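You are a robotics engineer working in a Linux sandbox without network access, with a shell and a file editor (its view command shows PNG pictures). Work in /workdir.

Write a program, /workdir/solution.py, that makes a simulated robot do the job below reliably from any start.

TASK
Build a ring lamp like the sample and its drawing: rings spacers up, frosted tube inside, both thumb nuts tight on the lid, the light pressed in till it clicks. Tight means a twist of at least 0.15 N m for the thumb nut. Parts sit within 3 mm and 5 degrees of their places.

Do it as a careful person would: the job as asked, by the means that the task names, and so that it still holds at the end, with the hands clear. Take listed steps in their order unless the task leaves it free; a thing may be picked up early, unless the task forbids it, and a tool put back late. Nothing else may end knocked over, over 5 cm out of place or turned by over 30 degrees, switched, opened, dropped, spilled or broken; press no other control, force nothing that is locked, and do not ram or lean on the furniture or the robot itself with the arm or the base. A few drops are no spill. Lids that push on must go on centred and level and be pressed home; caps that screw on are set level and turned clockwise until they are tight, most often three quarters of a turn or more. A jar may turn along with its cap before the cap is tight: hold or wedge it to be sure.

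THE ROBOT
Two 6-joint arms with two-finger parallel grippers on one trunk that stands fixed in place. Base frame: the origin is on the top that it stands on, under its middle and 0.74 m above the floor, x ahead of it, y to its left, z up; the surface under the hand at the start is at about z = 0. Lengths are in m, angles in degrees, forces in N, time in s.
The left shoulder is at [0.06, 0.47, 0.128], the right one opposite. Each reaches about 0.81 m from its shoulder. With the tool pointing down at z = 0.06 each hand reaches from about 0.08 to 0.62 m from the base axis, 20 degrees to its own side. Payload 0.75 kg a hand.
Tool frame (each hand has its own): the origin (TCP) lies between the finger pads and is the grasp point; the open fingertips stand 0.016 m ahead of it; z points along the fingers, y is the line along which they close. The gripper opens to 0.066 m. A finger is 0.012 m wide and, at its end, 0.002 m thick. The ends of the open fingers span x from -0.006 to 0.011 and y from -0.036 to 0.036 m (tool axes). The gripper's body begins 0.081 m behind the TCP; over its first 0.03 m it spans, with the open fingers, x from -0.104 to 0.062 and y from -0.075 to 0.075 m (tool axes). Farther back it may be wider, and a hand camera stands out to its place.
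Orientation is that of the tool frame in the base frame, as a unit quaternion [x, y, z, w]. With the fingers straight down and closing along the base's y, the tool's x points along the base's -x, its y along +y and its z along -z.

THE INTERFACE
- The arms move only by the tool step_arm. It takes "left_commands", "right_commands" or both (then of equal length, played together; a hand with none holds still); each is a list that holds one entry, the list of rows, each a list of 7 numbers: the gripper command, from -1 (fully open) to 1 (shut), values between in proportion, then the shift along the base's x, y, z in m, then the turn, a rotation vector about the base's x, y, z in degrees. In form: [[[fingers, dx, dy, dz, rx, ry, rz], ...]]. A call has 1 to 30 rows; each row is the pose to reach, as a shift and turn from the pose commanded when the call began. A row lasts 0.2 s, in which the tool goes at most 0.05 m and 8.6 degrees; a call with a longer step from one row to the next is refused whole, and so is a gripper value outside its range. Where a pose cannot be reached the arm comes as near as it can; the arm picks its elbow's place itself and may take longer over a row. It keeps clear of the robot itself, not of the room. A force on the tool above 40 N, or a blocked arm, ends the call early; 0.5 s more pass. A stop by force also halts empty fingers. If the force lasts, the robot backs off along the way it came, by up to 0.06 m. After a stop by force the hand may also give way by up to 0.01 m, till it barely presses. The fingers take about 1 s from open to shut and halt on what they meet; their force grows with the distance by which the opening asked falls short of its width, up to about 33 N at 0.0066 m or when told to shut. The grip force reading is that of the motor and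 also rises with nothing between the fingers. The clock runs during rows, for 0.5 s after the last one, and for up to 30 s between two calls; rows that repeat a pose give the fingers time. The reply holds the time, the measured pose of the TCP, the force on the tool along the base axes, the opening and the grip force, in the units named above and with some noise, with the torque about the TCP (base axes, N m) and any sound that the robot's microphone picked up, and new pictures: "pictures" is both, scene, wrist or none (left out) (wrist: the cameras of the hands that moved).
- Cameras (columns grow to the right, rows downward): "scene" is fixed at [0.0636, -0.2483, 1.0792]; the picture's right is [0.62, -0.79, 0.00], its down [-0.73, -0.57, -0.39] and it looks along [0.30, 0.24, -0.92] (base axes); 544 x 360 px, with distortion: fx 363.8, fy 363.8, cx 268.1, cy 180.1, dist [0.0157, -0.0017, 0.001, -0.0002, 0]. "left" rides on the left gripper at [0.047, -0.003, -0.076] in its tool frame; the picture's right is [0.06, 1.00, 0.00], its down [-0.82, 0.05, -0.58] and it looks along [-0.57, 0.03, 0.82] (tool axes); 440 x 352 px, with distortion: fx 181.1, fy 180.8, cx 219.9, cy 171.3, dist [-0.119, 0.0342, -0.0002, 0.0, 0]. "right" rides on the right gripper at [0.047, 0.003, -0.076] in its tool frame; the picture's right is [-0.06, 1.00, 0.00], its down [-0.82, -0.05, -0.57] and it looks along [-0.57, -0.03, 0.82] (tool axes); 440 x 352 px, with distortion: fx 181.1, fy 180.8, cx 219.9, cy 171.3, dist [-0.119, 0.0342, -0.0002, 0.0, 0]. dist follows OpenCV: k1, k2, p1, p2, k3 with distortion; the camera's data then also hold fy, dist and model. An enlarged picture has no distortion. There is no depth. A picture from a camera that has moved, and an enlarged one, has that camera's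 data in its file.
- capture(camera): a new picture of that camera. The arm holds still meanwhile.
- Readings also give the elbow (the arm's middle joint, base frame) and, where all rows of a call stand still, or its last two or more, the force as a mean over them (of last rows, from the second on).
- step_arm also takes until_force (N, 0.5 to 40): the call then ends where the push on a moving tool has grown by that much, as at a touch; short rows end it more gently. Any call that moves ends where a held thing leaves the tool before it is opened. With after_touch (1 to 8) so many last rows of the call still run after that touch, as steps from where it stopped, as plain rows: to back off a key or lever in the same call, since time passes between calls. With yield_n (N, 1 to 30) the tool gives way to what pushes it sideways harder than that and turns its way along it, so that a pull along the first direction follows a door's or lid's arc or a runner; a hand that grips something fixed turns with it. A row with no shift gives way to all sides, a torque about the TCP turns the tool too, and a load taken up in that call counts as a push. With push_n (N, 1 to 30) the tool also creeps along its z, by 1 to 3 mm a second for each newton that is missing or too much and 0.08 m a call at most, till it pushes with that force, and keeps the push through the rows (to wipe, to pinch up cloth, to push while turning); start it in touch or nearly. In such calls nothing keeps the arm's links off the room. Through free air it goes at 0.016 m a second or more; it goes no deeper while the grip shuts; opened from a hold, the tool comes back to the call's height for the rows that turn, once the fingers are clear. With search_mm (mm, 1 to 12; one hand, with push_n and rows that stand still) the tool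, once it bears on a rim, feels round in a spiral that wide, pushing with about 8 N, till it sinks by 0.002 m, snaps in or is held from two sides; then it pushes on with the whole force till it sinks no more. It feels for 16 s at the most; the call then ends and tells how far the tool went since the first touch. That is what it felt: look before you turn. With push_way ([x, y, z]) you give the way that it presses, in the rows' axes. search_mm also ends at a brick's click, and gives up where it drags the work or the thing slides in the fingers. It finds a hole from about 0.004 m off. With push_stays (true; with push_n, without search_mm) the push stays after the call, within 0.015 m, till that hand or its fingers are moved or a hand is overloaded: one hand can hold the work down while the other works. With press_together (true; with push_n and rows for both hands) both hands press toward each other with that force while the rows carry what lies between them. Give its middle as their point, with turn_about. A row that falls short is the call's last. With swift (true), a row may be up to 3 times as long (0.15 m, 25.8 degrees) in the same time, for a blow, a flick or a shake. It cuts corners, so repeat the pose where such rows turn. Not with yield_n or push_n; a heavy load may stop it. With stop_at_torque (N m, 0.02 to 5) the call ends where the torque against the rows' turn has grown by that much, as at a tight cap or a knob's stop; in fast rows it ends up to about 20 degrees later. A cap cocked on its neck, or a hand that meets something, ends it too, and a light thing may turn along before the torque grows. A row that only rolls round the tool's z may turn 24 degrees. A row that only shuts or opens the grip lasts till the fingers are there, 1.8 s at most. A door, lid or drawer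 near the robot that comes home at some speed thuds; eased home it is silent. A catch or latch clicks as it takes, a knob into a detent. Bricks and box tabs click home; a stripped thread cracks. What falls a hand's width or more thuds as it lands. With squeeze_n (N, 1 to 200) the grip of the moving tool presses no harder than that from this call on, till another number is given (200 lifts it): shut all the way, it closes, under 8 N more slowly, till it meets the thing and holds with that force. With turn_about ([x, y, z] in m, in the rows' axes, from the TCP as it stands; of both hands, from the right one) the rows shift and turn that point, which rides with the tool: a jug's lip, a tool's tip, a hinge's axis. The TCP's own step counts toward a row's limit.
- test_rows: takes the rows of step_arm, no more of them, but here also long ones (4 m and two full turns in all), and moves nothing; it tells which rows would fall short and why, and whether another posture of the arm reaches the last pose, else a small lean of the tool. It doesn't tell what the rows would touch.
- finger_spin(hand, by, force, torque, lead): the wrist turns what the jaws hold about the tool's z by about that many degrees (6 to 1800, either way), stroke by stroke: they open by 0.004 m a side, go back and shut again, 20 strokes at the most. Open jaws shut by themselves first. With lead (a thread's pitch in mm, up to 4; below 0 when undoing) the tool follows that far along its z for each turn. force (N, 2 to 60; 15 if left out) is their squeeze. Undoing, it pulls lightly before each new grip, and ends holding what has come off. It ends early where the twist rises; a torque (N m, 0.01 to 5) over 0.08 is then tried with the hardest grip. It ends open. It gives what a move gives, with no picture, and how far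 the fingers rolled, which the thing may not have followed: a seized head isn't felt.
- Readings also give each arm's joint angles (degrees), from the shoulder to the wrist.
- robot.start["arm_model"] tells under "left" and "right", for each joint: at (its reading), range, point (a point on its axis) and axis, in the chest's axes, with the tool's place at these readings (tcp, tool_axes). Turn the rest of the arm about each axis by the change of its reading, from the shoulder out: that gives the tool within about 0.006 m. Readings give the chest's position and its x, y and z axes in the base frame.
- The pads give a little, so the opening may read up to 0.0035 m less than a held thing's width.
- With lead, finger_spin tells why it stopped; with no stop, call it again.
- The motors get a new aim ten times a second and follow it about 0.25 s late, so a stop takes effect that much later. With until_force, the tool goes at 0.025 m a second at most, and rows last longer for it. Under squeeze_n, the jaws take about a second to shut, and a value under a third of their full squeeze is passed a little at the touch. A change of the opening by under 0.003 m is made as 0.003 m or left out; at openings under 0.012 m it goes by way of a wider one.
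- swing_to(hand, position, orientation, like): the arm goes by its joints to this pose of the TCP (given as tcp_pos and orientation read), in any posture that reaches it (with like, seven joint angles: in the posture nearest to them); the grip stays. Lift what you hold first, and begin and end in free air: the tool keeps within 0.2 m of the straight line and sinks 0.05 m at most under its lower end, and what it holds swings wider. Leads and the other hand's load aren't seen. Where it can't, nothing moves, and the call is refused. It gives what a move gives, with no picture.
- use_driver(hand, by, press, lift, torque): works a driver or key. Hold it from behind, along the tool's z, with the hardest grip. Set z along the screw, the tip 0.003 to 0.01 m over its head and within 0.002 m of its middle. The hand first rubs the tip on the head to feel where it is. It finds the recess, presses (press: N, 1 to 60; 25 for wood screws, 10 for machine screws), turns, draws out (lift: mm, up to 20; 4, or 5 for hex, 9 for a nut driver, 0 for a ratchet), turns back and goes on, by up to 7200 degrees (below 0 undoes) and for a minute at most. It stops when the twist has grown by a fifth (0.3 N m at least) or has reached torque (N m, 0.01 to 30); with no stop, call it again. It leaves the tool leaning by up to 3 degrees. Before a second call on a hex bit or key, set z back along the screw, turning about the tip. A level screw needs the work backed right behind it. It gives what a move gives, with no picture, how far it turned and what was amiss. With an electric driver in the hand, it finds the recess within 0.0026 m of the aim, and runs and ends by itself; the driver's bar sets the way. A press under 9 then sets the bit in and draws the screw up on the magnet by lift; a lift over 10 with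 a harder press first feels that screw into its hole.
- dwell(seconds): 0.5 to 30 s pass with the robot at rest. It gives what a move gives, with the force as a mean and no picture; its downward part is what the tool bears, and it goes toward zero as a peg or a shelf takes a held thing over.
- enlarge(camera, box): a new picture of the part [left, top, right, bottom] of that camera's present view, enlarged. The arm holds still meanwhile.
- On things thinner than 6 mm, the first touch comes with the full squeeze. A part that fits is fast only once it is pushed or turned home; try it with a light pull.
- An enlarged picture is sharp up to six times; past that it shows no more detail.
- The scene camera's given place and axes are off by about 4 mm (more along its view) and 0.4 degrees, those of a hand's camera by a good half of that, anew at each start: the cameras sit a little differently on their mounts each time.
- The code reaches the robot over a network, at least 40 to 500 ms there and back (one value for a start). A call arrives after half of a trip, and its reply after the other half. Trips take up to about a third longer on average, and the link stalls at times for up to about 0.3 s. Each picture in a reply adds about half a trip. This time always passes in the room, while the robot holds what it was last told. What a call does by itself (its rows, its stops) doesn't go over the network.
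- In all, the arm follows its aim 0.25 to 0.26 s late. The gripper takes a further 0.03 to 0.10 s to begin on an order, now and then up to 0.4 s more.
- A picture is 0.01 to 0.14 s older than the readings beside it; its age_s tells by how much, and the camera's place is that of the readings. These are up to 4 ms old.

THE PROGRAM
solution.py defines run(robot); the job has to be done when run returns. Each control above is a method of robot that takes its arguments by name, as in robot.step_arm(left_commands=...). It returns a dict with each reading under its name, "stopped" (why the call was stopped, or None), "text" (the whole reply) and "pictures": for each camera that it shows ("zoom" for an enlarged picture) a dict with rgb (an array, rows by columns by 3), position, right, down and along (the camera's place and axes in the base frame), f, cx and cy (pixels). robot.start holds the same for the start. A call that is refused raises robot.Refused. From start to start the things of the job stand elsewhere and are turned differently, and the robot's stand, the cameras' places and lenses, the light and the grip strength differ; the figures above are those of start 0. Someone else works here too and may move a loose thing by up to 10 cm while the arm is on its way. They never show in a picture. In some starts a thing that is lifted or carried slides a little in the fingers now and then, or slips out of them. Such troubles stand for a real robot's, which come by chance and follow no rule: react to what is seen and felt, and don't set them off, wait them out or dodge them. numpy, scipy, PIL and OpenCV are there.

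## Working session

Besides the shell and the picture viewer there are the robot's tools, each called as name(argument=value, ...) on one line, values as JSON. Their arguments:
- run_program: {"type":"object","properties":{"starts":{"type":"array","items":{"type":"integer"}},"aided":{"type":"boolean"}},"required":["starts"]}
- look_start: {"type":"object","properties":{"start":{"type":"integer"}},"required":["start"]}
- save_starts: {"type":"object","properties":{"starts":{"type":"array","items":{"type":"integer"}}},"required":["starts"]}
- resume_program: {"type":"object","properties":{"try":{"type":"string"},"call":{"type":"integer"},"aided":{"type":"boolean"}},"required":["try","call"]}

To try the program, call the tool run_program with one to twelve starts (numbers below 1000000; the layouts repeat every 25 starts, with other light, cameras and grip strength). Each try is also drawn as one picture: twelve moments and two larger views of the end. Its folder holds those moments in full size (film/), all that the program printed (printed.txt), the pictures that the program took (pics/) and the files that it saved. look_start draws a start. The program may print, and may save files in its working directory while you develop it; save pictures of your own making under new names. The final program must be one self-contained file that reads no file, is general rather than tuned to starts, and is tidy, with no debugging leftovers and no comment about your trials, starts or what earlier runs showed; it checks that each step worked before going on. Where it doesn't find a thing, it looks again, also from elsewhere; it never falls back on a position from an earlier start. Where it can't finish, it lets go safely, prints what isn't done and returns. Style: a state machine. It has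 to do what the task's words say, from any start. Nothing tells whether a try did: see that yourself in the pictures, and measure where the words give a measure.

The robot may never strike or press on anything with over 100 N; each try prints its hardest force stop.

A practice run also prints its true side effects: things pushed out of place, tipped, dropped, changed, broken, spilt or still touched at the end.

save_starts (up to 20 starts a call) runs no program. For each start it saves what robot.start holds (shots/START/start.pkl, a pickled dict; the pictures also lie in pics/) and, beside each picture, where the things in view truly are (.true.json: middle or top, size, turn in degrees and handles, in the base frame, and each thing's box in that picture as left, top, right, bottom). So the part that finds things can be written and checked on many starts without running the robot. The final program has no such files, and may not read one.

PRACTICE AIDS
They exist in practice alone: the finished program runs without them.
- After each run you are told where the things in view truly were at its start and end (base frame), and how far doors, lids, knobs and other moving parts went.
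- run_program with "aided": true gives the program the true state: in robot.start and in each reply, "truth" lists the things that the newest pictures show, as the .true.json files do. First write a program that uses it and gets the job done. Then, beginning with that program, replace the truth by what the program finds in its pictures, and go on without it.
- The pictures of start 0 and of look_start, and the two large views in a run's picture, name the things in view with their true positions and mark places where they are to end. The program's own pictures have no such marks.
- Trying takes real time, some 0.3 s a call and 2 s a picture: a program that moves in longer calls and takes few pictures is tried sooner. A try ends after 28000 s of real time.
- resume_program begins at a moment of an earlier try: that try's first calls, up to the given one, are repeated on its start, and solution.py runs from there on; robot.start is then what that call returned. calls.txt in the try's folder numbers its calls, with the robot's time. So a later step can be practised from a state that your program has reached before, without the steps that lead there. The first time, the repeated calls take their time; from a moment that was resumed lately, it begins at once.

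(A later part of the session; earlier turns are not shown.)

```bash
cd /workdir; cat src/p1_base.py src/p2_vision.py
```

```text
"""Builds the ring lamp: eight rings, the tube, the lid, two thumb nuts and the light.

The hands lie degrees away from where their motors read them, so the program
first learns each arm's errors from the rings on the mat. After that every
part is found, picked up, measured in the hand and set in place by sight.
Lengths are in metres; angles are in radians unless a name says otherwise.
"""
import itertools
from contextlib import suppress
from dataclasses import dataclass

import cv2
import numpy as np
from scipy import ndimage
from scipy.linalg import block_diag
from scipy.spatial import ConvexHull, cKDTree
from scipy.spatial.transform import Rotation

# The parts.
RING_RADIUS = {"small": 0.04685, "medium": 0.05382, "large": 0.0608, "widest": 0.0678}
PLATE_RADIUS = {**RING_RADIUS, "lid": 0.04685}
RING_ORDER = ["small", "medium", "large", "widest", "widest", "large", "medium", "small"]
RING_BORE, LID_BORE = 0.02585, 0.01375
PLATE_THICKNESS, RING_PITCH = 0.009, 0.014
HOLE_RADIUS, ROD_RADIUS, ROD_OFFSET = 0.0033, 0.003, 0.036
BASE_RADIUS, BASE_TOP, ROD_LENGTH = 0.05585, 0.026, 0.130
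TUBE_RADIUS, TUBE_BORE, TUBE_LENGTH = 0.0239, 0.0215, 0.110
NUT_RADIUS, NUT_HEIGHT = 0.0118, 0.016
LIGHT_RADIUS, LIGHT_SPOT, LIGHT_HEAD, LIGHT_HEIGHT = 0.018, 0.007, 0.020, 0.036
RADIUS = {**PLATE_RADIUS, "base": BASE_RADIUS, "tube": TUBE_RADIUS, "nut": NUT_RADIUS, "light": LIGHT_RADIUS}
HEIGHT = {**dict.fromkeys(PLATE_RADIUS, PLATE_THICKNESS),
          "base": BASE_TOP, "tube": TUBE_LENGTH, "nut": NUT_HEIGHT, "light": LIGHT_HEIGHT}

# The robot.
HANDS = ("left", "right")
JOINTS = [0, 1, 3, 4, 5, 6]
FULL_OPENING, FINGERTIP, PAD_MIDDLE, WRIST = 0.066, 0.016, 0.0025, 0.2
UP = np.array([0.0, 0.0, 1.0])
DOWN = np.diag([-1.0, 1.0, -1.0])
DEG = np.pi / 180


# ------------------------------------------------------------------ geometry

def turn(vector):
    return cv2.Rodrigues(np.asarray(vector, float))[0]


def turn_vector(matrix):
    return Rotation.from_matrix(matrix).as_rotvec()


def cross(a, b):
    return a[..., [1, 2, 0]] * b[..., [2, 0, 1]] - a[..., [2, 0, 1]] * b[..., [1, 2, 0]]


def unit(vectors):
    return vectors / (np.linalg.norm(vectors, axis=-1, keepdims=True) + 1e-12)


def heading(angle):
    return np.array([np.cos(angle), np.sin(angle), 0.0])


class Pose:
    """A place and a set of axes."""

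    def __init__(self, p=(0, 0, 0), R=None):
        self.p = np.array(p, float)
        self.R = np.eye(3) if R is None else R

    def __matmul__(self, other):
        return Pose(self.p + self.R @ other.p, self.R @ other.R)

    def inverse(self):
        return Pose(-self.R.T @ self.p, self.R.T)

    def place(self, points):
        return np.asarray(points) @ self.R.T + self.p

    def shifted(self, shift):
        return Pose(self.p + shift, self.R)

    def nudged(self, twist):
        return Pose(self.p + twist[:3], turn(twist[3:6]) @ self.R)

    def twist_to(self, other):
        return np.r_[other.p - self.p, turn_vector(other.R @ self.R.T)]

    @property
    def yaw(self):
        return np.arctan2(self.R[1, 0], self.R[0, 0])

    @property
    def tilt(self):
        return np.arccos(np.clip(abs(self.R[2, 2]), 0, 1))


def level(x, y, z, yaw=0.0):
    return Pose((x, y, z), turn(yaw * UP))


def apart(a, b):
    """The level distance between two points."""
    return np.hypot(a[0] - b[0], a[1] - b[1])


# ---------------------------------------------------------------- kinematics

class Chain:
    """One arm's kinematics: as its motors read it, and as it really stands."""

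    OFFSET, GAIN, FLEX = slice(0, 6), slice(6, 12), slice(12, 18)
    FOOT, MOUNT, BLOOM = slice(18, 24), slice(24, 30), 30
    SPREAD = np.r_[np.array([2, 1, 1, 4, 2, 4]) * DEG, np.full(6, 0.002),
                   np.array([0.01, 0.03, 0.12, 0.3, 0.3, 0.3]) * DEG,
                   0.005, 0.005, 0.002, 0.5 * DEG, 0.5 * DEG, 0.01 * DEG,
                   np.full(3, 0.0025), np.full(3, 0.3 * DEG), 0.5]
    MARGINS = np.array([(3, -3), (3, -3), (20, -3), (3, -3), (3, -3), (3, -3)]) * DEG
    LINK_MASS = np.array([0.8, 0.32, 0.41, 0.115, 0.6])

    def __init__(self, start, hand):
        model, chest = start["arm_model"][hand], np.array(start["chest position"])
        self.home = np.array(model["at"])[JOINTS] * DEG
        self.limits = np.array(model["range"])[JOINTS] * DEG
        self.points = np.array(model["point"])[JOINTS] + chest
        self.axes = unit(np.array(model["axis"])[JOINTS])
        self.tool = Pose(model["tcp"] + chest,
                         Rotation.from_matrix(np.transpose(model["tool_axes"])).as_matrix())
        picture = start["pictures"][hand]
        axes = Rotation.from_matrix(np.transpose([picture["right"], picture["down"], picture["along"]]))
        self.mount = read_pose(start, hand).inverse() @ Pose(picture["position"], axes.as_matrix())
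        self.shoulder = self.points[1]
        self.errors = np.zeros(len(self.SPREAD))

    def frames(self, q):
        """The tool's pose, and a point on each joint's axis with its direction."""
        R, t = np.eye(3), np.zeros(3)
        points, axes = np.empty((6, 3)), np.empty((6, 3))
        for i in range(6):
            points[i], axes[i] = R @ self.points[i] + t, R @ self.axes[i]
            R = R @ turn(self.axes[i] * (q[i] - self.home[i]))
            t = points[i] - R @ self.points[i]
        return Pose(t, R) @ self.tool, points, axes

    def nominal(self, q):
        return self.frames(q)[0]

    def jacobian(self, q):
        tool, points, axes = self.frames(q)
        return np.vstack([cross(axes, tool.p - points).T, axes.T])

    def load(self, q):
        """The torque of the arm's own weight on each joint."""
        tool, at, axes = self.frames(q)
        centres = np.array([0.3 * at[1] + 0.7 * at[2], 0.65 * at[2] + 0.35 * at[4],
                            0.18 * at[2] + 0.82 * at[4], tool.place((0, 0, -0.154)),
                            tool.place((-0.022, 0, -0.105))])
        levers = cross(centres[None] - at[:, None], -9.81 * UP)
        carried = np.triu(np.ones((6, 6)))[:, 1:] * self.LINK_MASS
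        return np.einsum("jk,jkd,jd->j", carried, levers, axes)

    def actual(self, q, errors=None, load=None):
        e = self.errors if errors is None else errors
        load = self.load(q) if load is None else load
        tool = self.nominal(q + e[self.OFFSET] + e[self.GAIN] * (q - self.home) + e[self.FLEX] * load)
        return Pose(self.shoulder).nudged(e[self.FOOT]) @ tool.shifted(-self.shoulder)

    def lens(self, errors=None):
        """The hand camera's real pose on the tool."""
        return self.mount.nudged((self.errors if errors is None else errors)[self.MOUNT])

    def solve(self, target, seed, forward=None, bounded=True):
        """Joint angles that bring the tool to the target or near it, and how far off it stays."""
        forward = forward or self.actual
        weight = np.array([1, 1, 1, 0.2, 0.2, 0.2])
        low, high = (self.limits + bounded * self.MARGINS).T
        q = np.array(seed, float)
        for _ in range(25):
            miss = forward(q).twist_to(target) * weight
            if np.linalg.norm(miss) < 1e-5:
                break
            J = self.jacobian(q) * weight[:, None]
            step = np.linalg.solve(J.T @ J + 1e-6 * np.eye(6), J.T @ miss)
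            q = np.clip(q + step * min(1, 0.5 / np.abs(step).max()), low, high)
        return q, np.linalg.norm(miss)

    def first_guess(self, target):
        """Rough elbow-up joint angles for a pose of the tool."""
        wrist = target.place((0, 0, -WRIST)) - self.shoulder
        q = np.array([self.axes[0][2] * np.arctan2(wrist[1], wrist[0]), 0, 1.4, 0, 1.6, 0])
        tool, _, axes = self.frames(q)
        q[5] = np.arctan2(axes[5] @ cross(tool.R[:, 1], target.R[:, 1]), tool.R[:, 1] @ target.R[:, 1])
        return q

    def joints_for(self, target):
        """The elbow-up joint angles for a target, or None where it is out of reach."""
        if not 0.2 < np.linalg.norm(target.place((0, 0, -WRIST)) - self.shoulder) < 0.61:
            return None
        q, miss = self.solve(target, self.first_guess(target))
        return q if miss < 1e-4 else None


def read_pose(reply, hand):
    return Pose(reply[f"{hand}_tcp_pos"], Rotation.from_quat(reply[f"{hand}_orientation"]).as_matrix())
# ------------------------------------------------------------------ pictures

MAT_COLOUR = np.array([0.835, 1.0, 0.78])


def loft(*sections):
    """The corners of a convex body, from sections given as (z, x span, y span)."""
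    return np.array([(x, y, z) for z, xs, ys in sections for x in xs for y in ys])


FINGER_PARTS = [loft((0.0175, (-0.007, 0.007), (-0.001, 0.003)), (-0.06, (-0.022, 0.0235), (0.001, 0.026))),
                loft((-0.045, (-0.02, 0.026), (0.018, 0.045)), (-0.07, (-0.02, 0.026), (0.001, 0.045)))]


def white_balance(rgb):
    """Gains for the three colours that give the mat its usual hue."""
    pixels = cv2.blur(rgb, (3, 3)).reshape(-1, 3).astype(float)
    mat = pixels[(pixels[:, 1] > pixels[:, 0] + 5) & (pixels[:, 1] > np.maximum(pixels[:, 2], 45))]
    if len(mat) < 2000:
        return np.ones(3)
    return MAT_COLOUR / np.median(mat / mat[:, 1:2], axis=0)


def ramp(values, low, high):
    return np.clip((values - low) / (high - low), 0, 1)


class View:
    """A picture with its lens, the pose it was taken from and what its colours suggest."""

    def __init__(self, picture, pose, gains):
        self.pose = pose
        self.focal = np.array([picture["f"], picture.get("fy", picture["f"])])
        self.centre = np.array([picture["cx"], picture["cy"]]) - 0.5
        self.distortion = np.array(picture.get("dist", np.zeros(5)), float)
        self.rgb = (picture["rgb"] * gains).astype(np.float32)
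        self.size = np.array(self.rgb.shape[1::-1])
        self.clear = np.ones(self.rgb.shape[:2], np.float32)
        self.bloom = 0.0
        self.layers = {}

    def layer(self, name):
        if name not in self.layers:
            r, g, b = cv2.split(cv2.GaussianBlur(self.rgb, (0, 0), 0.6))
            warm, blue = np.log((r + 4) / (g + 4)), np.log((b + 4) / (g + 4))
            green = ramp(-warm, 0.04, 0.11) * ramp(-blue, 0.04, 0.11) * ramp(blue, -0.6, -0.45)
            glow = r - 0.4 * g - 0.4 * b
            self.layers[name] = {
                "glow": lambda: glow,
                "colour": lambda: np.array([r, g, b]),
                "blue": lambda: b,
                "dark": lambda: -g,
                "rim": lambda: ramp(b / np.maximum(cv2.morphologyEx(b, cv2.MORPH_OPEN, np.ones((7, 7))), 8), 1.05, 1.2)
                * ramp(blue, -0.33, -0.23) * (1 - green),
                "wood": lambda: ramp(warm - blue, 0.3, 0.45) * ramp(warm, -0.04, 0.03) * ramp(r, 45, 65) * ramp(
                    glow / np.maximum(cv2.dilate(glow, np.ones((5, 5))), 1), 0.35, 0.6),
                "mat": lambda: green,
                "brass": lambda: ramp(warm, -0.06, 0.0) * ramp(r, 50, 70) * np.maximum(
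                    ramp(-blue, 0.4, 0.6), ramp(r, 215, 240)),
                "grey": lambda: (1 - green) * ramp(blue, -0.3, -0.2),
                "spot": lambda: ramp(r / np.maximum(cv2.morphologyEx(r, cv2.MORPH_OPEN, self.probe()), 8), 1.2, 1.45),
            }[name]().astype(np.float32)
        return self.layers[name]

    def probe(self):
        """A patch somewhat wider than the pale spot on the light."""
        width = int(np.clip(0.02 * self.focal[0] / max(self.pose.p[2] - LIGHT_HEIGHT, 0.05), 5, 60)) | 1
        return np.ones((width, width), np.uint8)

    def project(self, points, pose=None):
        pose = pose or self.pose
        local = (np.asarray(points) - pose.p) @ pose.R
        flat = local[..., :2] / np.maximum(local[..., 2:], 0.2 * np.linalg.norm(local, axis=-1, keepdims=True))
        r2 = (flat ** 2).sum(-1, keepdims=True)
        k1, k2, p1, p2, k3 = self.distortion
        skew = 2 * flat.prod(-1, keepdims=True) * (p1, p2) + (r2 + 2 * flat ** 2) * (p2, p1)
        return (flat * (1 + r2 * (k1 + r2 * (k2 + r2 * k3))) + skew) * self.focal + self.centre

    def rays(self, pixels):
        matrix = np.array([[self.focal[0], 0, self.centre[0]], [0, self.focal[1], self.centre[1]], [0, 0, 1]])
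        flat = cv2.undistortPoints(np.asarray(pixels, float).reshape(-1, 1, 2), matrix, self.distortion)[:, 0]
        return np.c_[flat, np.ones(len(flat))]

    def sample(self, image, pixels):
        return ndimage.map_coordinates(image, np.moveaxis(pixels[..., ::-1], -1, 0), order=1)

    def shows(self, point):
        """Whether a point lies in the clear part of the picture and is seen from well above."""
        return unit(self.pose.p - point)[2] > 0.5 and self.sample(self.clear, self.project([point]))[0] > 0.5

    def coarseness(self, point):
        """A measure of how much of a level surface one pixel covers at a point."""
        return self.pose.p[2] / unit(self.pose.p - point)[2] ** 2

    def hide(self, points):
        """Leave out the part of the picture that a convex thing covers."""
        hull = cv2.convexHull(np.clip(self.project(points), -9999, 9999).astype(np.int32))
        cv2.fillConvexPoly(self.clear, hull, 0.0)

    def hide_fingers(self, tool, opening):
        for part, side in itertools.product(FINGER_PARTS, (-1, 1)):
            self.hide(tool.place((part + (0, opening / 2, 0)) * (1, side, 1)))

    def trace(self, outline, pose, reach):
        """Find the picture's edges within so many pixels of an outline."""
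        found = [self.trace_curve(curve, pose, layer, reach) for layer, curve in outline.items()]
        return Edges(*map(np.concatenate, zip(*found)))

    def trace_curve(self, curve, pose, layer, reach):
        """Seek across a curve for where the layer falls off outward, or the colour changes in any way."""
        points, outward, along = pose.place(curve[0]), curve[1] @ pose.R.T, curve[2] @ pose.R.T
        pixels = self.project(points)
        normals = unit((self.project(points + 1e-4 * along) - pixels)[:, ::-1] * (1, -1))
        normals *= np.sign(((self.project(points + 1e-4 * outward) - pixels) * normals).sum(1))[:, None]
        steps = np.arange(-np.ceil(reach) - 1.5, np.ceil(reach) + 1.6, 0.5)
        lines = pixels[:, None] + normals[:, None] * steps[:, None]
        profile = np.array([self.sample(plane, lines) for plane in self.layer(layer).reshape(-1, *self.clear.shape)])
        drop, steps = profile[..., :-4] - profile[..., 4:], steps[2:-2]
        drop = np.linalg.norm(drop, axis=0) if layer == "colour" else drop[0]
        best = 1 + np.argmax((drop * np.exp(-0.3 * (steps / reach) ** 2))[:, 1:-1], axis=1)
        before, peak, after = (drop[np.arange(len(best)), best + k] for k in (-1, 0, 1))
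        offsets = steps[best] + 0.25 * np.clip((after - before) / np.maximum(2 * peak - before - after, 1e-6), -2, 2)
        seen = self.sample(self.clear, lines).min(axis=1) > 0.9
        found = seen & (peak > 9) & (peak >= np.maximum(before, after))
        return curve[0][found], (pixels + normals * offsets[:, None])[found], normals[found], seen
< truncated lines 331-402 >
...0]) + side * spread) for side in (-1, 1)]
    return joined(rim[:, far], moved(rim[:, ~far & foot], -height * UP),
                  *[[radius * out - depths, 0 * depths + out, 0 * depths + UP] for out in outs])


def tube_outline(camera):
    return {"blue": joined(drum_border(camera, TUBE_RADIUS, TUBE_LENGTH), TUBE_END)}


def light_outline(camera):
    head = moved(drum_border(camera + 0.001 * UP, LIGHT_RADIUS, LIGHT_HEAD - 0.001), -0.001 * UP)
    return {"dark": joined(head, circle(LIGHT_SPOT, 32, hole=True))}


TUBE_END = circle(TUBE_BORE, 48, hole=True)
NUT_FACE = joined(circle(NUT_RADIUS, 48), circle(ROD_RADIUS, 24, hole=True))
OUTLINES = {**{kind: plate_outline(kind, holes=True) for kind in PLATE_RADIUS},
            "base": base_outline, "tube": tube_outline, "nut": {"colour": NUT_FACE}, "light": light_outline}


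def jacobian_of(function, count, step=1e-6):
    base = function(np.zeros(count))
    return base, np.transpose([(function(step * e) - base) / step for e in np.eye(count)])


@dataclass
class Fit:
    pose: Pose
    share: float
    count: int


def fit_pose(views, outline, pose, spread, reach=0.004):
    """Move a pose until its outline lies on the pictures' edges.

    spread tells how far it may go along and about the base axes; reach, how far
    from the outline the first edges are sought. The outline may be a function of
    the camera's place in the thing's own axes. Each of several views may be a little off by itself.
    """
    start, slack = pose, np.zeros((len(views), 3))
    spread = np.r_[spread, 0.3, np.full(slack.size, 0.001 if len(views) > 1 else 1e-6)]
    for narrowing in (1, 0.6, 0.3, 0.15, 0.05, 0.05):
        traced = []
        for view, shift in zip(views, slack):
            width = max(2.0, narrowing * reach * view.focal[0] / np.linalg.norm(view.pose.p - pose.p))
            shape = outline(pose.inverse().place(view.pose.p)) if callable(outline) else outline
            traced.append((view, shift, view.trace(shape, pose.shifted(shift), width), width))
        scale = np.array([0.25 * width for _, _, edges, width in traced for _ in edges.points])
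        if len(scale) < 8:
            return Fit(pose, 0.0, 0)
        misses, J = jacobian_of(lambda x: np.concatenate(
            [e.misses(v, pose.nudged(x).shifted(shift)) + v.bloom + x[6] for v, shift, e, _ in traced]), 7)
        J = np.c_[J, block_diag(*np.split(J[:, :3], np.cumsum([len(e.points) for _, _, e, _ in traced])[:-1]))]
        moved, step = np.r_[start.twist_to(pose), 0, slack.ravel()], np.zeros(len(spread))
        for _ in range(5):
            weights = 1 / (1 + ((misses + J @ step) / scale) ** 2) ** 2 / scale ** 2
            step = -np.linalg.solve((J.T * weights) @ J + np.diag(spread ** -2),
                                    (J.T * weights) @ misses + moved / spread ** 2)
        pose, slack = pose.nudged(step), slack + step[7:].reshape(-1, 3)
    good = int((np.abs(misses + J @ step) < 0.8).sum())
    return Fit(pose, good / max(1, sum(e.seen.sum() for _, _, e, _ in traced)), good)


def seek(views, outline, pose, spread, radius):
    """Like fit_pose, for a thing that may lie this far off: it starts from places all round, the nearest first."""
    best = Fit(pose, 0.0, 0)
    for k in range(int((radius / 0.002) ** 2) + 1):
        fit = fit_pose(views, outline, pose.shifted(0.002 * np.sqrt(k) * heading(2.4 * k)), spread)
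        best = max(best, fit, key=lambda f: f.count)
        if best.share > 0.65:
            break
    return best


FLAT = np.array([0.02, 0.02, 1e-6, 1e-6, 1e-6, 1e-6])
FLAT_TURNING = np.array([0.02, 0.02, 1e-6, 1e-6, 1e-6, 0.2])
UPRIGHT = np.array([0.02, 0.02, 0.02, 1e-6, 1e-6, 1e-6])
FREE = np.array([0.02, 0.02, 0.02, 0.2, 0.2, 0.2])


def hole_yaw(views, pose):
    """The turn of a plate about its own axis that puts its rod holes on two dark spots."""
    angles = np.arange(-90, 90) * DEG
    ring = np.stack([ROD_OFFSET * np.c_[np.cos(angles + a), np.sin(angles + a), 0 * angles] for a in (0, np.pi)])
    spot, around = circle(0.55 * HOLE_RADIUS, 8)[0], circle(1.7 * HOLE_RADIUS, 12)[0]
    total, weight = np.zeros((2, 180)), np.full((2, 180), 1e-6)
    for view in views:
        inner, outer = (view.project(pose.place(ring[:, :, None] + s)) for s in (spot, around))
        seen = view.sample(view.clear, outer).min(-1) > 0.9
        face = np.percentile(view.sample(view.layer("glow"), outer), 25, axis=-1)
        total += seen * (1 - np.percentile(view.sample(view.layer("glow"), inner), 80, axis=-1)
                         / np.maximum(face, 20)) * (face > 20)
        weight += seen
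    score = ndimage.gaussian_filter1d((total / weight).sum(0), 1.5, mode="wrap")
    return angles[np.argmax(score)]


def rod_yaw(views, pose):
    """The turn of the base that puts its rods on two dark lines."""
    def darkness(angle):
        turned, drops = pose @ level(0, 0, 0, angle), []
        for view in views:
            points, inward, _ = rod_sides(turned.inverse().place(view.pose.p))
            beside, on = (view.project(turned.place(points + k * ROD_RADIUS * inward)) for k in (-0.8, 1))
            drops.append((view.sample(view.layer("glow"), beside) - view.sample(view.layer("glow"), on))
                         * (view.sample(view.clear, on) > 0.9))
        return np.concatenate(drops).sum()

    return max(np.arange(0, 180, 2) * DEG, key=darkness)


# ----------------------------------------------------------------- detection

CELL = 0.002
AREA = (0.04, 0.70, -0.66, 0.68)


def plate_zones(kind, top=PLATE_THICKNESS):
    inner, outer = bore_of(kind), PLATE_RADIUS[kind]
    return [("wood", False, top, 0, inner - 0.004), ("wood", True, top, inner + 0.002, inner + 0.008),
            ("wood", True, top, outer - 0.006, outer - 0.002), ("wood", False, top, outer + 0.002, outer + 0.006)]


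# Each kind is a set of bands round its middle: (layer, expected there, height, inner radius, outer radius).
# The first band lies on the thing's top.
PATTERNS = {kind: plate_zones(kind) for kind in PLATE_RADIUS}
PATTERNS["base"] = [("wood", True, BASE_TOP, 0, 0.022), ("wood", True, BASE_TOP, 0.044, 0.053),
                    ("wood", False, BASE_TOP, 0.059, 0.065)]
PATTERNS["nut"] = [("brass", True, NUT_HEIGHT, 0.005, 0.0095), ("brass", False, NUT_HEIGHT, 0.016, 0.021),
                   ("mat", True, NUT_HEIGHT, 0.022, 0.03)]
PATTERNS["light"] = [("grey", True, LIGHT_HEIGHT, 0, 0.015), ("spot", True, LIGHT_HEIGHT, 0, 0.004),
                     ("spot", False, LIGHT_HEIGHT, 0.01, 0.014), ("mat", True, LIGHT_HEIGHT, 0.026, 0.036)]
PATTERNS["tube"] = [("rim", True, TUBE_LENGTH, 0.0217, 0.0237), ("rim", False, TUBE_LENGTH, 0, 0.017),
                    ("grey", True, 0.09, 0, 0.018), ("grey", True, 0.03, 0, 0.018)]


def band(inner, outer):
    half = int(outer / CELL) + 1
    radius = np.hypot(*np.mgrid[-half:half + 1, -half:half + 1]) * CELL
    kernel = ((radius >= inner) & (radius <= outer)).astype(np.float32)
    return kernel / kernel.sum()


def top_view(views, layer, height, area):
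    """A layer of the pictures laid on a level plane, and how well each cell was seen."""
    x, y = np.meshgrid(np.arange(area[0], area[1], CELL), np.arange(area[2], area[3], CELL), indexing="ij")
    cells = np.stack([x, y, np.full_like(x, height)], -1)
    total, weight = np.zeros(x.shape, np.float32), np.zeros(x.shape, np.float32)
    for view in views:
        pixels = view.project(cells).astype(np.float32)
        steep = unit(view.pose.p - cells)[..., 2]
        seen = cv2.remap(view.clear, pixels, None, cv2.INTER_LINEAR) * ramp(steep, 0.5, 1.0) ** 2
        total += seen * cv2.remap(view.layer(layer), pixels, None, cv2.INTER_LINEAR)
        weight += seen
    return total / np.maximum(weight, 1e-6), (weight > 0.003).astype(np.float32)


def detect(views, kinds, area=AREA, least=0.6):
    """The things of these kinds in the pictures, best first, as (score, kind, pose of the top)."""
    maps, found = {}, []
    for kind in kinds:
        scores = []
        for layer, expected, height, inner, outer in PATTERNS[kind]:
            if (layer, height) not in maps:
                maps[layer, height] = top_view(views, layer, height, area)
            image, seen = maps[layer, height]
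            cover = cv2.filter2D(seen, -1, band(inner, outer), borderType=cv2.BORDER_CONSTANT)
            mean = cv2.filter2D(image * seen, -1, band(inner, outer), borderType=cv2.BORDER_CONSTANT)
            mean /= np.maximum(cover, 1e-3)
            scores.append((mean if expected else 1 - mean) * (cover > 0.55))
        score = 0.7 * np.min(scores, axis=0) + 0.3 * np.mean(scores, axis=0)
        for i, j in np.argwhere((score > least) & (score == ndimage.maximum_filter(score, 9))):
            top = level(area[0] + i * CELL, area[2] + j * CELL, PATTERNS[kind][0][2])
            found.append((float(score[i, j]), kind, top))
    kept = []
    for candidate in sorted(found, key=lambda c: -c[0]):
        if all(apart(candidate[2].p, other[2].p) > 0.022 for other in kept):
            kept.append(candidate)
    return kept


def around(point, radius):
    return point[0] - radius, point[0] + radius, point[1] - radius, point[1] + radius


# --------------------------------------------------------------- calibration

def levelled(view):
    """The camera's pose, tipped so that the rings' bores come out round and of the right size."""
    mask = (view.layer("wood") > 0.5).astype(np.uint8)
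    contours, family = cv2.findContours(mask, cv2.RETR_CCOMP, cv2.CHAIN_APPROX_NONE)
    bores = [c[:, 0] for c, f in zip(contours, family[0] if contours else []) if f[3] >= 0 and len(c) > 40]
    bores = [view.rays(c[::len(c) // 20]) for c in bores if view.sample(view.clear, c).min() > 0.9]

    def score(pose):
        total = 0.0
        for rays in bores:
            rays = rays @ pose.R.T
            if unit(rays)[:, 2].max() > -0.4:
                continue
            points = rays[:, :2] / rays[:, 2:] * (PLATE_THICKNESS - pose.p[2])
            middle = np.linalg.lstsq(np.c_[2 * points, np.ones(len(points))], (points ** 2).sum(1), rcond=None)[0]
            misfit = np.mean((np.linalg.norm(points - middle[:2], axis=1) - RING_BORE - 0.0005) ** 2)
            total += 1 / (1 + misfit / 0.0012 ** 2)
        return total

    best = view.pose
    for step, span in ((3 * DEG, 4), (DEG, 2), (0.3 * DEG, 2)):
        tips = itertools.product(np.arange(-span, span + 1) * step, repeat=2)
        best = max((best.nudged(np.array([0, 0, 0, a, b, 0])) for a, b in tips), key=score)
    return best


@dataclass
class Sighting:
    """A calibration picture: whose it is, the joint readings, and the edges of each landmark in it."""
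    chain: Chain
    q: np.ndarray
    view: View
    edges: dict


def adjust(chains, sightings, landmarks, tolerance):
    """One step of fitting the arms' errors and the landmarks' places to all edges at once."""
    size = len(Chain.SPREAD)
    spread = np.r_[np.tile(Chain.SPREAD, len(chains)), np.full(2 * len(landmarks), 0.1)]
    H = np.diag(spread ** -2)
    g = np.r_[np.concatenate([c.errors for c in chains]), np.zeros(2 * len(landmarks))] / spread ** 2
    slack = np.diag(np.repeat([0.0002, 0.03 * DEG], 3) ** -2)
    for s in sightings:
        chain, load = s.chain, s.chain.load(s.q)
        camera = chain.actual(s.q) @ chain.lens()
        _, motion = jacobian_of(lambda e: camera.twist_to(
            chain.actual(s.q, chain.errors + e, load) @ chain.lens(chain.errors + e)), size)
        first = size * chains.index(chain)
        local_H, local_g = np.zeros((len(g) + 6,) * 2), np.zeros(len(g) + 6)
        for index, edges in s.edges.items():
            misses, J = jacobian_of(lambda x: edges.misses(s.view, landmarks[index][1], camera.nudged(x)), 6)
            misses = misses + chain.errors[Chain.BLOOM]
            rows = np.zeros((len(misses), len(local_g)))
            rows[:, first:first + size], rows[:, first + Chain.BLOOM], rows[:, -6:] = J @ motion, 1, J
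            column = size * len(chains) + 2 * index
            rows[:, column:column + 2] = -J[:, :2]
            weights = 1 / (1 + (misses / tolerance) ** 2) ** 2 / tolerance ** 2
            local_H += (rows.T * weights) @ rows
            local_g += (rows.T * weights) @ misses
        give = local_H[:-6, -6:] @ np.linalg.inv(local_H[-6:, -6:] + slack)
        H += local_H[:-6, :-6] - give @ local_H[-6:, :-6]
        g += local_g[:-6] - give @ local_g[-6:]
    step = -np.linalg.solve(H * np.outer(spread, spread), g * spread) * spread
    for k, chain in enumerate(chains):
        chain.errors = chain.errors + step[k * size:(k + 1) * size]
    for index, (_, pose) in enumerate(landmarks):
        pose.p[:2] += step[size * len(chains) + 2 * index:][:2]
    for s in sightings:
        s.view.pose, s.view.bloom = s.chain.actual(s.q) @ s.chain.lens(), s.chain.errors[Chain.BLOOM]


def calibrate(chains, sightings):
    """Learn the arms' errors from pictures of the rings. Returns the share of edges that then fit."""
    bore = {"glow": circle(RING_BORE, 48, hole=True)}
    for rough in (True, False):
        landmarks = []
        for s in sightings:
            s.edges = {}
            if rough:
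                s.view.pose = levelled(s.view)
            for _, kind, pose in detect([s.view], RING_RADIUS, around(s.view.pose.p, 0.4), 0.75):
                outline = bore if rough else plate_outline(kind)
                fit = fit_pose([s.view], outline, pose, FLAT)
                near = [i for i, (k, p) in enumerate(landmarks)
                        if apart(p.p, fit.pose.p) < (0.08 if k == kind else 0.045)]
                if fit.count > 20:
                    landmarks += [] if near else [(kind, fit.pose)]
                    s.edges[near[0] if near else len(landmarks) - 1] = s.view.trace(outline, fit.pose, 3)
        for tolerance in (40, 20, 10, 5, 3, 2, 1):
            adjust(chains, sightings, landmarks, tolerance)
    return refine(chains, sightings)


def refine(chains, sightings):
    """Improve a rough calibration with all rings in all pictures."""
    landmarks = [(kind, pose) for _, kind, pose in detect([s.view for s in sightings], PLATE_RADIUS, least=0.75)]
    for reach, tolerance in ((4, 1.5), (3, 0.7), (2, 0.4), (2, 0.4)):
        for s in sightings:
            s.edges = {i: s.view.trace(plate_outline(kind), pose, reach)
                       for i, (kind, pose) in enumerate(landmarks) if unit(s.view.pose.p - pose.p)[2] > 0.55}
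            s.edges = {i: e for i, e in s.edges.items() if len(e.points) > 30}
        adjust(chains, sightings, landmarks, tolerance)
    shares = []
    for chain in chains:
        misses = [e.misses(s.view, landmarks[i][1]) + s.view.bloom
                  for s in sightings if s.chain is chain for i, e in s.edges.items()]
        shares.append(np.mean(np.abs(np.concatenate(misses)) < 0.5) if len(misses) > 8 else 0.0)
    return min(shares)
```

```bash
cd /workdir; sed -n 122,202p src/p2_vision.py; cat src/p3_arm.py
```

```text
        offsets = steps[best] + 0.25 * np.clip((after - before) / np.maximum(2 * peak - before - after, 1e-6), -2, 2)
        seen = self.sample(self.clear, lines).min(axis=1) > 0.9
        found = seen & (peak > 9) & (peak >= np.maximum(before, after))
        return curve[0][found], (pixels + normals * offsets[:, None])[found], normals[found], seen


@dataclass
class Edges:
    """Points of an outline, and the picture's edges that were found for them."""
    points: np.ndarray
    pixels: np.ndarray
    normals: np.ndarray
    seen: np.ndarray

    def misses(self, view, pose, camera=None):
        return ((view.project(pose.place(self.points), camera) - self.pixels) * self.normals).sum(1)


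# ------------------------------------------------------------------ outlines
# An outline names, for each layer of a picture, the curves that show in it.

def circle(radius, count, centre=(0, 0, 0), hole=False):
    """A curve: points, the way out of the material at each, and the edge's direction."""
    angles = np.arange(count) * 2 * np.pi / count
    out = np.c_[np.cos(angles), np.sin(angles), np.zeros(count)]
    return np.array([centre + radius * out, -out if hole else out, cross(UP, out)])


def joined(*curves):
    return np.concatenate(curves, axis=1)


def moved(curve, shift):
    return np.array([curve[0] + shift, curve[1], curve[2]])


def bore_of(kind):
    return LID_BORE if kind == "lid" else RING_BORE


def plate_outline(kind, holes=False):
    """The upper face of a ring or the lid. Its rod holes lie on the x axis."""
    curves = [circle(PLATE_RADIUS[kind], 72), circle(bore_of(kind), 48, hole=True)]
    if holes:
        curves += [circle(HOLE_RADIUS, 16, (side * ROD_OFFSET, 0, 0), hole=True) for side in (-1, 1)]
    return {"glow": joined(*curves)}


def rod_sides(camera, floor=0.0, inner=-1.0, outer=BASE_RADIUS, rods=(-1, 1)):
    """The rods' sides, as far as a camera sees them against the plate at the height floor above the base."""
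    heights = np.arange(floor + 0.003, ROD_LENGTH - 0.001, 0.0015)
    curves = [np.zeros((3, 0, 3))]
    for rod, side in itertools.product(rods, (-1, 1)):
        axis = heights[:, None] * UP + (rod * ROD_OFFSET, 0, 0)
        across = side * unit(cross(UP, axis - camera))
        points = axis + 1.1 * ROD_RADIUS * across
        behind = camera + (points - camera) * (camera[2] - floor) / np.maximum(camera[2] - points[:, 2:], 1e-3)
        radius = np.hypot(behind[:, 0], behind[:, 1])
        backed = (radius > inner + 0.004) & (radius < outer - 0.004)
        curves.append(np.array([points, -across, 0 * points + UP])[:, backed])
    return joined(*curves)


def base_outline(camera):
    return {"glow": joined(circle(BASE_RADIUS, 72), rod_sides(camera))}


def drum_border(camera, radius, height, count=48, foot=True):
    """What a camera sees of the border of a cylinder whose top lies at the origin."""
    rim = circle(radius, count)
    far = ((camera - rim[0]) * rim[1]).sum(1) < 0
    if far.all():
        return rim
    depths = np.linspace(0.1, 0.9, int(height / min(0.003, radius / 2)))[:, None] * height * UP
    spread = np.arccos(radius / np.hypot(*camera[:2]))
    outs = [heading(np.arctan2(camera[1], camera[0]) + side * spread) for side in (-1, 1)]
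    return joined(rim[:, far], moved(rim[:, ~far & foot], -height * UP),
                  *[[radius * out - depths, 0 * depths + out, 0 * depths + UP] for out in outs])


def tube_outline(camera):
# -------------------------------------------------------------------- motion

SAFE_HEIGHT, TURNING_X = 0.2, 0.41


class Setback(Exception):
    """A step did not go as it should."""


def eased(count):
    """Shares of a way, from rest to rest."""
    return (1 - np.cos(np.pi * np.arange(1, count + 1) / count)) / 2


class Arm:
    """Moves one arm to real poses, allowing for its errors and its sag."""

    SAG = np.array([0, 0.17, 0.17, 0.2, 0.2, 0]) * DEG

    def __init__(self, robot, hand):
        self.robot, self.hand = robot, hand
        self.side = 1 if hand == "left" else -1
        self.chain = Chain(robot.start, hand)
        self.gains = white_balance(robot.start["pictures"][hand]["rgb"])
        self.grip = -1.0
        self.snapped = False
        self.read(robot.start)
        self.goal = self.q
        self.aim = self.aim_for(self.q)

    def read(self, reply):
        rough = np.array(reply[f"{self.hand}_joint angles"])[JOINTS] * DEG
        self.q = self.chain.solve(read_pose(reply, self.hand), rough, self.chain.nominal, False)[0]
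        self.opening = reply[f"{self.hand}_gripper_width"]
        self.moment = np.array(reply[f"{self.hand}_moment"])
        self.force = np.array(reply[f"{self.hand}_wrist_force"])  # dev
        self.snapped |= any(sound in str(reply.get("heard")) for sound in ("snap", "click"))
        self.reply = reply

    @property
    def tool(self):
        return self.chain.actual(self.q)

    def station(self, x, y, z, yaw=0, roll=0, pitch=0):
        """A pose of the tool on this arm's own side, with its angles in degrees."""
        turns = turn((0, pitch * DEG, 0)) @ turn((roll * self.side * DEG, 0, 0)) @ turn(yaw * self.side * DEG * UP)
        return Pose((x, y * self.side, z), turns @ DOWN)

    def joints(self, target):
        q = self.chain.joints_for(target)
        if q is None:
            raise Setback(f"a place is out of the {self.hand} arm's reach")
        return q

    def aim_for(self, q):
        """The pose to command so that the arm sags to these joint angles."""
        return self.chain.nominal(q - self.SAG * self.chain.load(q))

    def play(self, aims, **options):
        """Command these poses one after another."""
        aims = list(aims)
        while aims:
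            rows, origin = [], self.aim
            while aims and len(rows) < 30 and np.linalg.norm(origin.twist_to(self.aim)[3:]) < 150 * DEG:
                step = self.aim.twist_to(aims[0])
                excess = max(np.linalg.norm(step[:3]) / 0.048, np.linalg.norm(step[3:]) / (8.4 * DEG))
                self.aim = aims.pop(0) if excess <= 1 else self.aim.nudged(step / np.ceil(excess))
                twist = origin.twist_to(self.aim)
                rows.append([float(v) for v in (self.grip, *twist[:3], *twist[3:] / DEG)])
            chosen = {name: value for name, value in options.items() if name != "pictures" or not aims}
            self.read(self.robot.step_arm(**{f"{self.hand}_commands": [rows]}, **chosen))
            if self.reply["stopped"]:
                self.goal, self.aim = self.q, self.aim_for(self.q)
                note("stop", self.reply["stopped"])  # dev
                raise Setback(f"the {self.hand} arm stopped: {self.reply['stopped']}")

    def way_to(self, target, speed, start):
        """Joint angles, one set for each row, that take the tool straight to a target."""
        first, end = self.chain.actual(start), self.joints(target)
        rows = max(np.linalg.norm(target.p - first.p) / (0.2 * speed), np.abs(end - start).max() / (5 * DEG))
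        way = []
        for share in eased(int(rows) + 2) if rows > 0.02 else [1]:
            q = start + share * (end - start)
            pose = Pose(first.p + share * (target.p - first.p), self.chain.actual(q).R)
            way.append(self.chain.solve(pose, q)[0])
        return way

    def move(self, *targets, speed=0.15, rest=1, **options):
        way = [self.goal]
        for target in targets:
            way += self.way_to(target, speed, way[-1])
        self.goal = way[-1]
        self.play([self.aim_for(q) for q in way[1:] + rest * way[-1:]], **options)

    def travel(self, *targets, **options):
        """Move high over the bench, and turn only well in front of the drawing and the sample."""
        ends = (self.chain.actual(self.goal), targets[0])
        self.move(*[Pose((TURNING_X, *end.p[1:]), end.R) for end in ends if end.p[0] > TURNING_X], *targets, **options)

    def settle(self, target, tolerance, tries=5):
        """Correct the aim until the tool stands at the target."""
        for _ in range(tries):
            miss = self.tool.twist_to(target)
            if max(np.hypot(*miss[:2]), abs(miss[2]), 0.08 * np.hypot(*miss[3:5])) < tolerance:
                break
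            self.play([self.aim.nudged(0.8 * miss)] * 2)

    def slide(self, shift, step=0.004, rest=1, **options):
        """Shift the present aim along a straight line."""
        count = int(np.linalg.norm(shift) / step) + 1
        start, first, aims = self.goal, self.chain.actual(self.goal), []
        for share in np.arange(1, count + 1) / count:
            self.goal = self.chain.solve(first.shifted(share * np.array(shift)), self.goal, bounded=False)[0]
            aims.append(self.aim.nudged(self.aim_for(start).twist_to(self.aim_for(self.goal))))
        self.play(aims + rest * aims[-1:], **options)

    def rise(self, height):
        """Go straight up to this height, where the tool is lower."""
        if self.tool.p[2] < height:
            self.slide((height + 0.005 - min(self.tool.p[2], self.chain.actual(self.goal).p[2])) * UP, step=0.008)

    def roll(self, angle, **options):
        """Roll the wrist to this angle, counted clockwise. Returns the twist that it then feels against the roll."""
        start, axis = self.goal, self.chain.frames(self.q)[2][5]
        self.goal = end = np.r_[start[:5], angle * np.sign(axis @ self.tool.R[:, 2])]
        way = np.linspace(start, end, int(abs(end[5] - start[5]) / (8 * DEG)) + 2)
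        self.play([self.aim_for(q) for q in [*way[1:], end, end]], **options)
        return np.sign(start[5] - end[5]) * axis @ self.moment

    def swing(self, goal):
        """Go to joint angles by an absolute command, which also tells what the arm's present aim is."""
        aim = self.aim_for(goal)
        self.read(self.robot.swing_to(
            hand=self.hand, position=aim.p.tolist(), orientation=Rotation.from_matrix(aim.R).as_quat().tolist(),
            like=np.insert(goal / DEG, 2, 0).tolist()))
        self.goal, self.aim = goal, aim

    def ask_opening(self, opening):
        """Set the opening that the fingers take with the next move."""
        self.grip = float(np.clip(1 - 2 * opening / FULL_OPENING, -1, 1))

    def set_fingers(self, opening, rows=6, **options):
        self.ask_opening(opening)
        self.play([self.aim] * rows, **options)

    def ease(self, opening, **options):
        """Set the fingers, with the arm at ease where it stands."""
        self.ask_opening(opening)
        self.goal = self.q
        self.play([self.aim_for(self.q)] * 5, **options)

    def view(self):
        """The picture that came with the last reply."""
        view = View(self.reply["pictures"][self.hand], self.tool @ self.chain.lens(), self.gains)
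        view.bloom, view.tool, view.q = self.chain.errors[Chain.BLOOM], self.tool, self.q
        view.hide_fingers(view.tool, self.opening)
        return view

    def look_from(self, *poses):
        self.travel(*poses, rest=3, pictures="wrist")
        return self.view()
```

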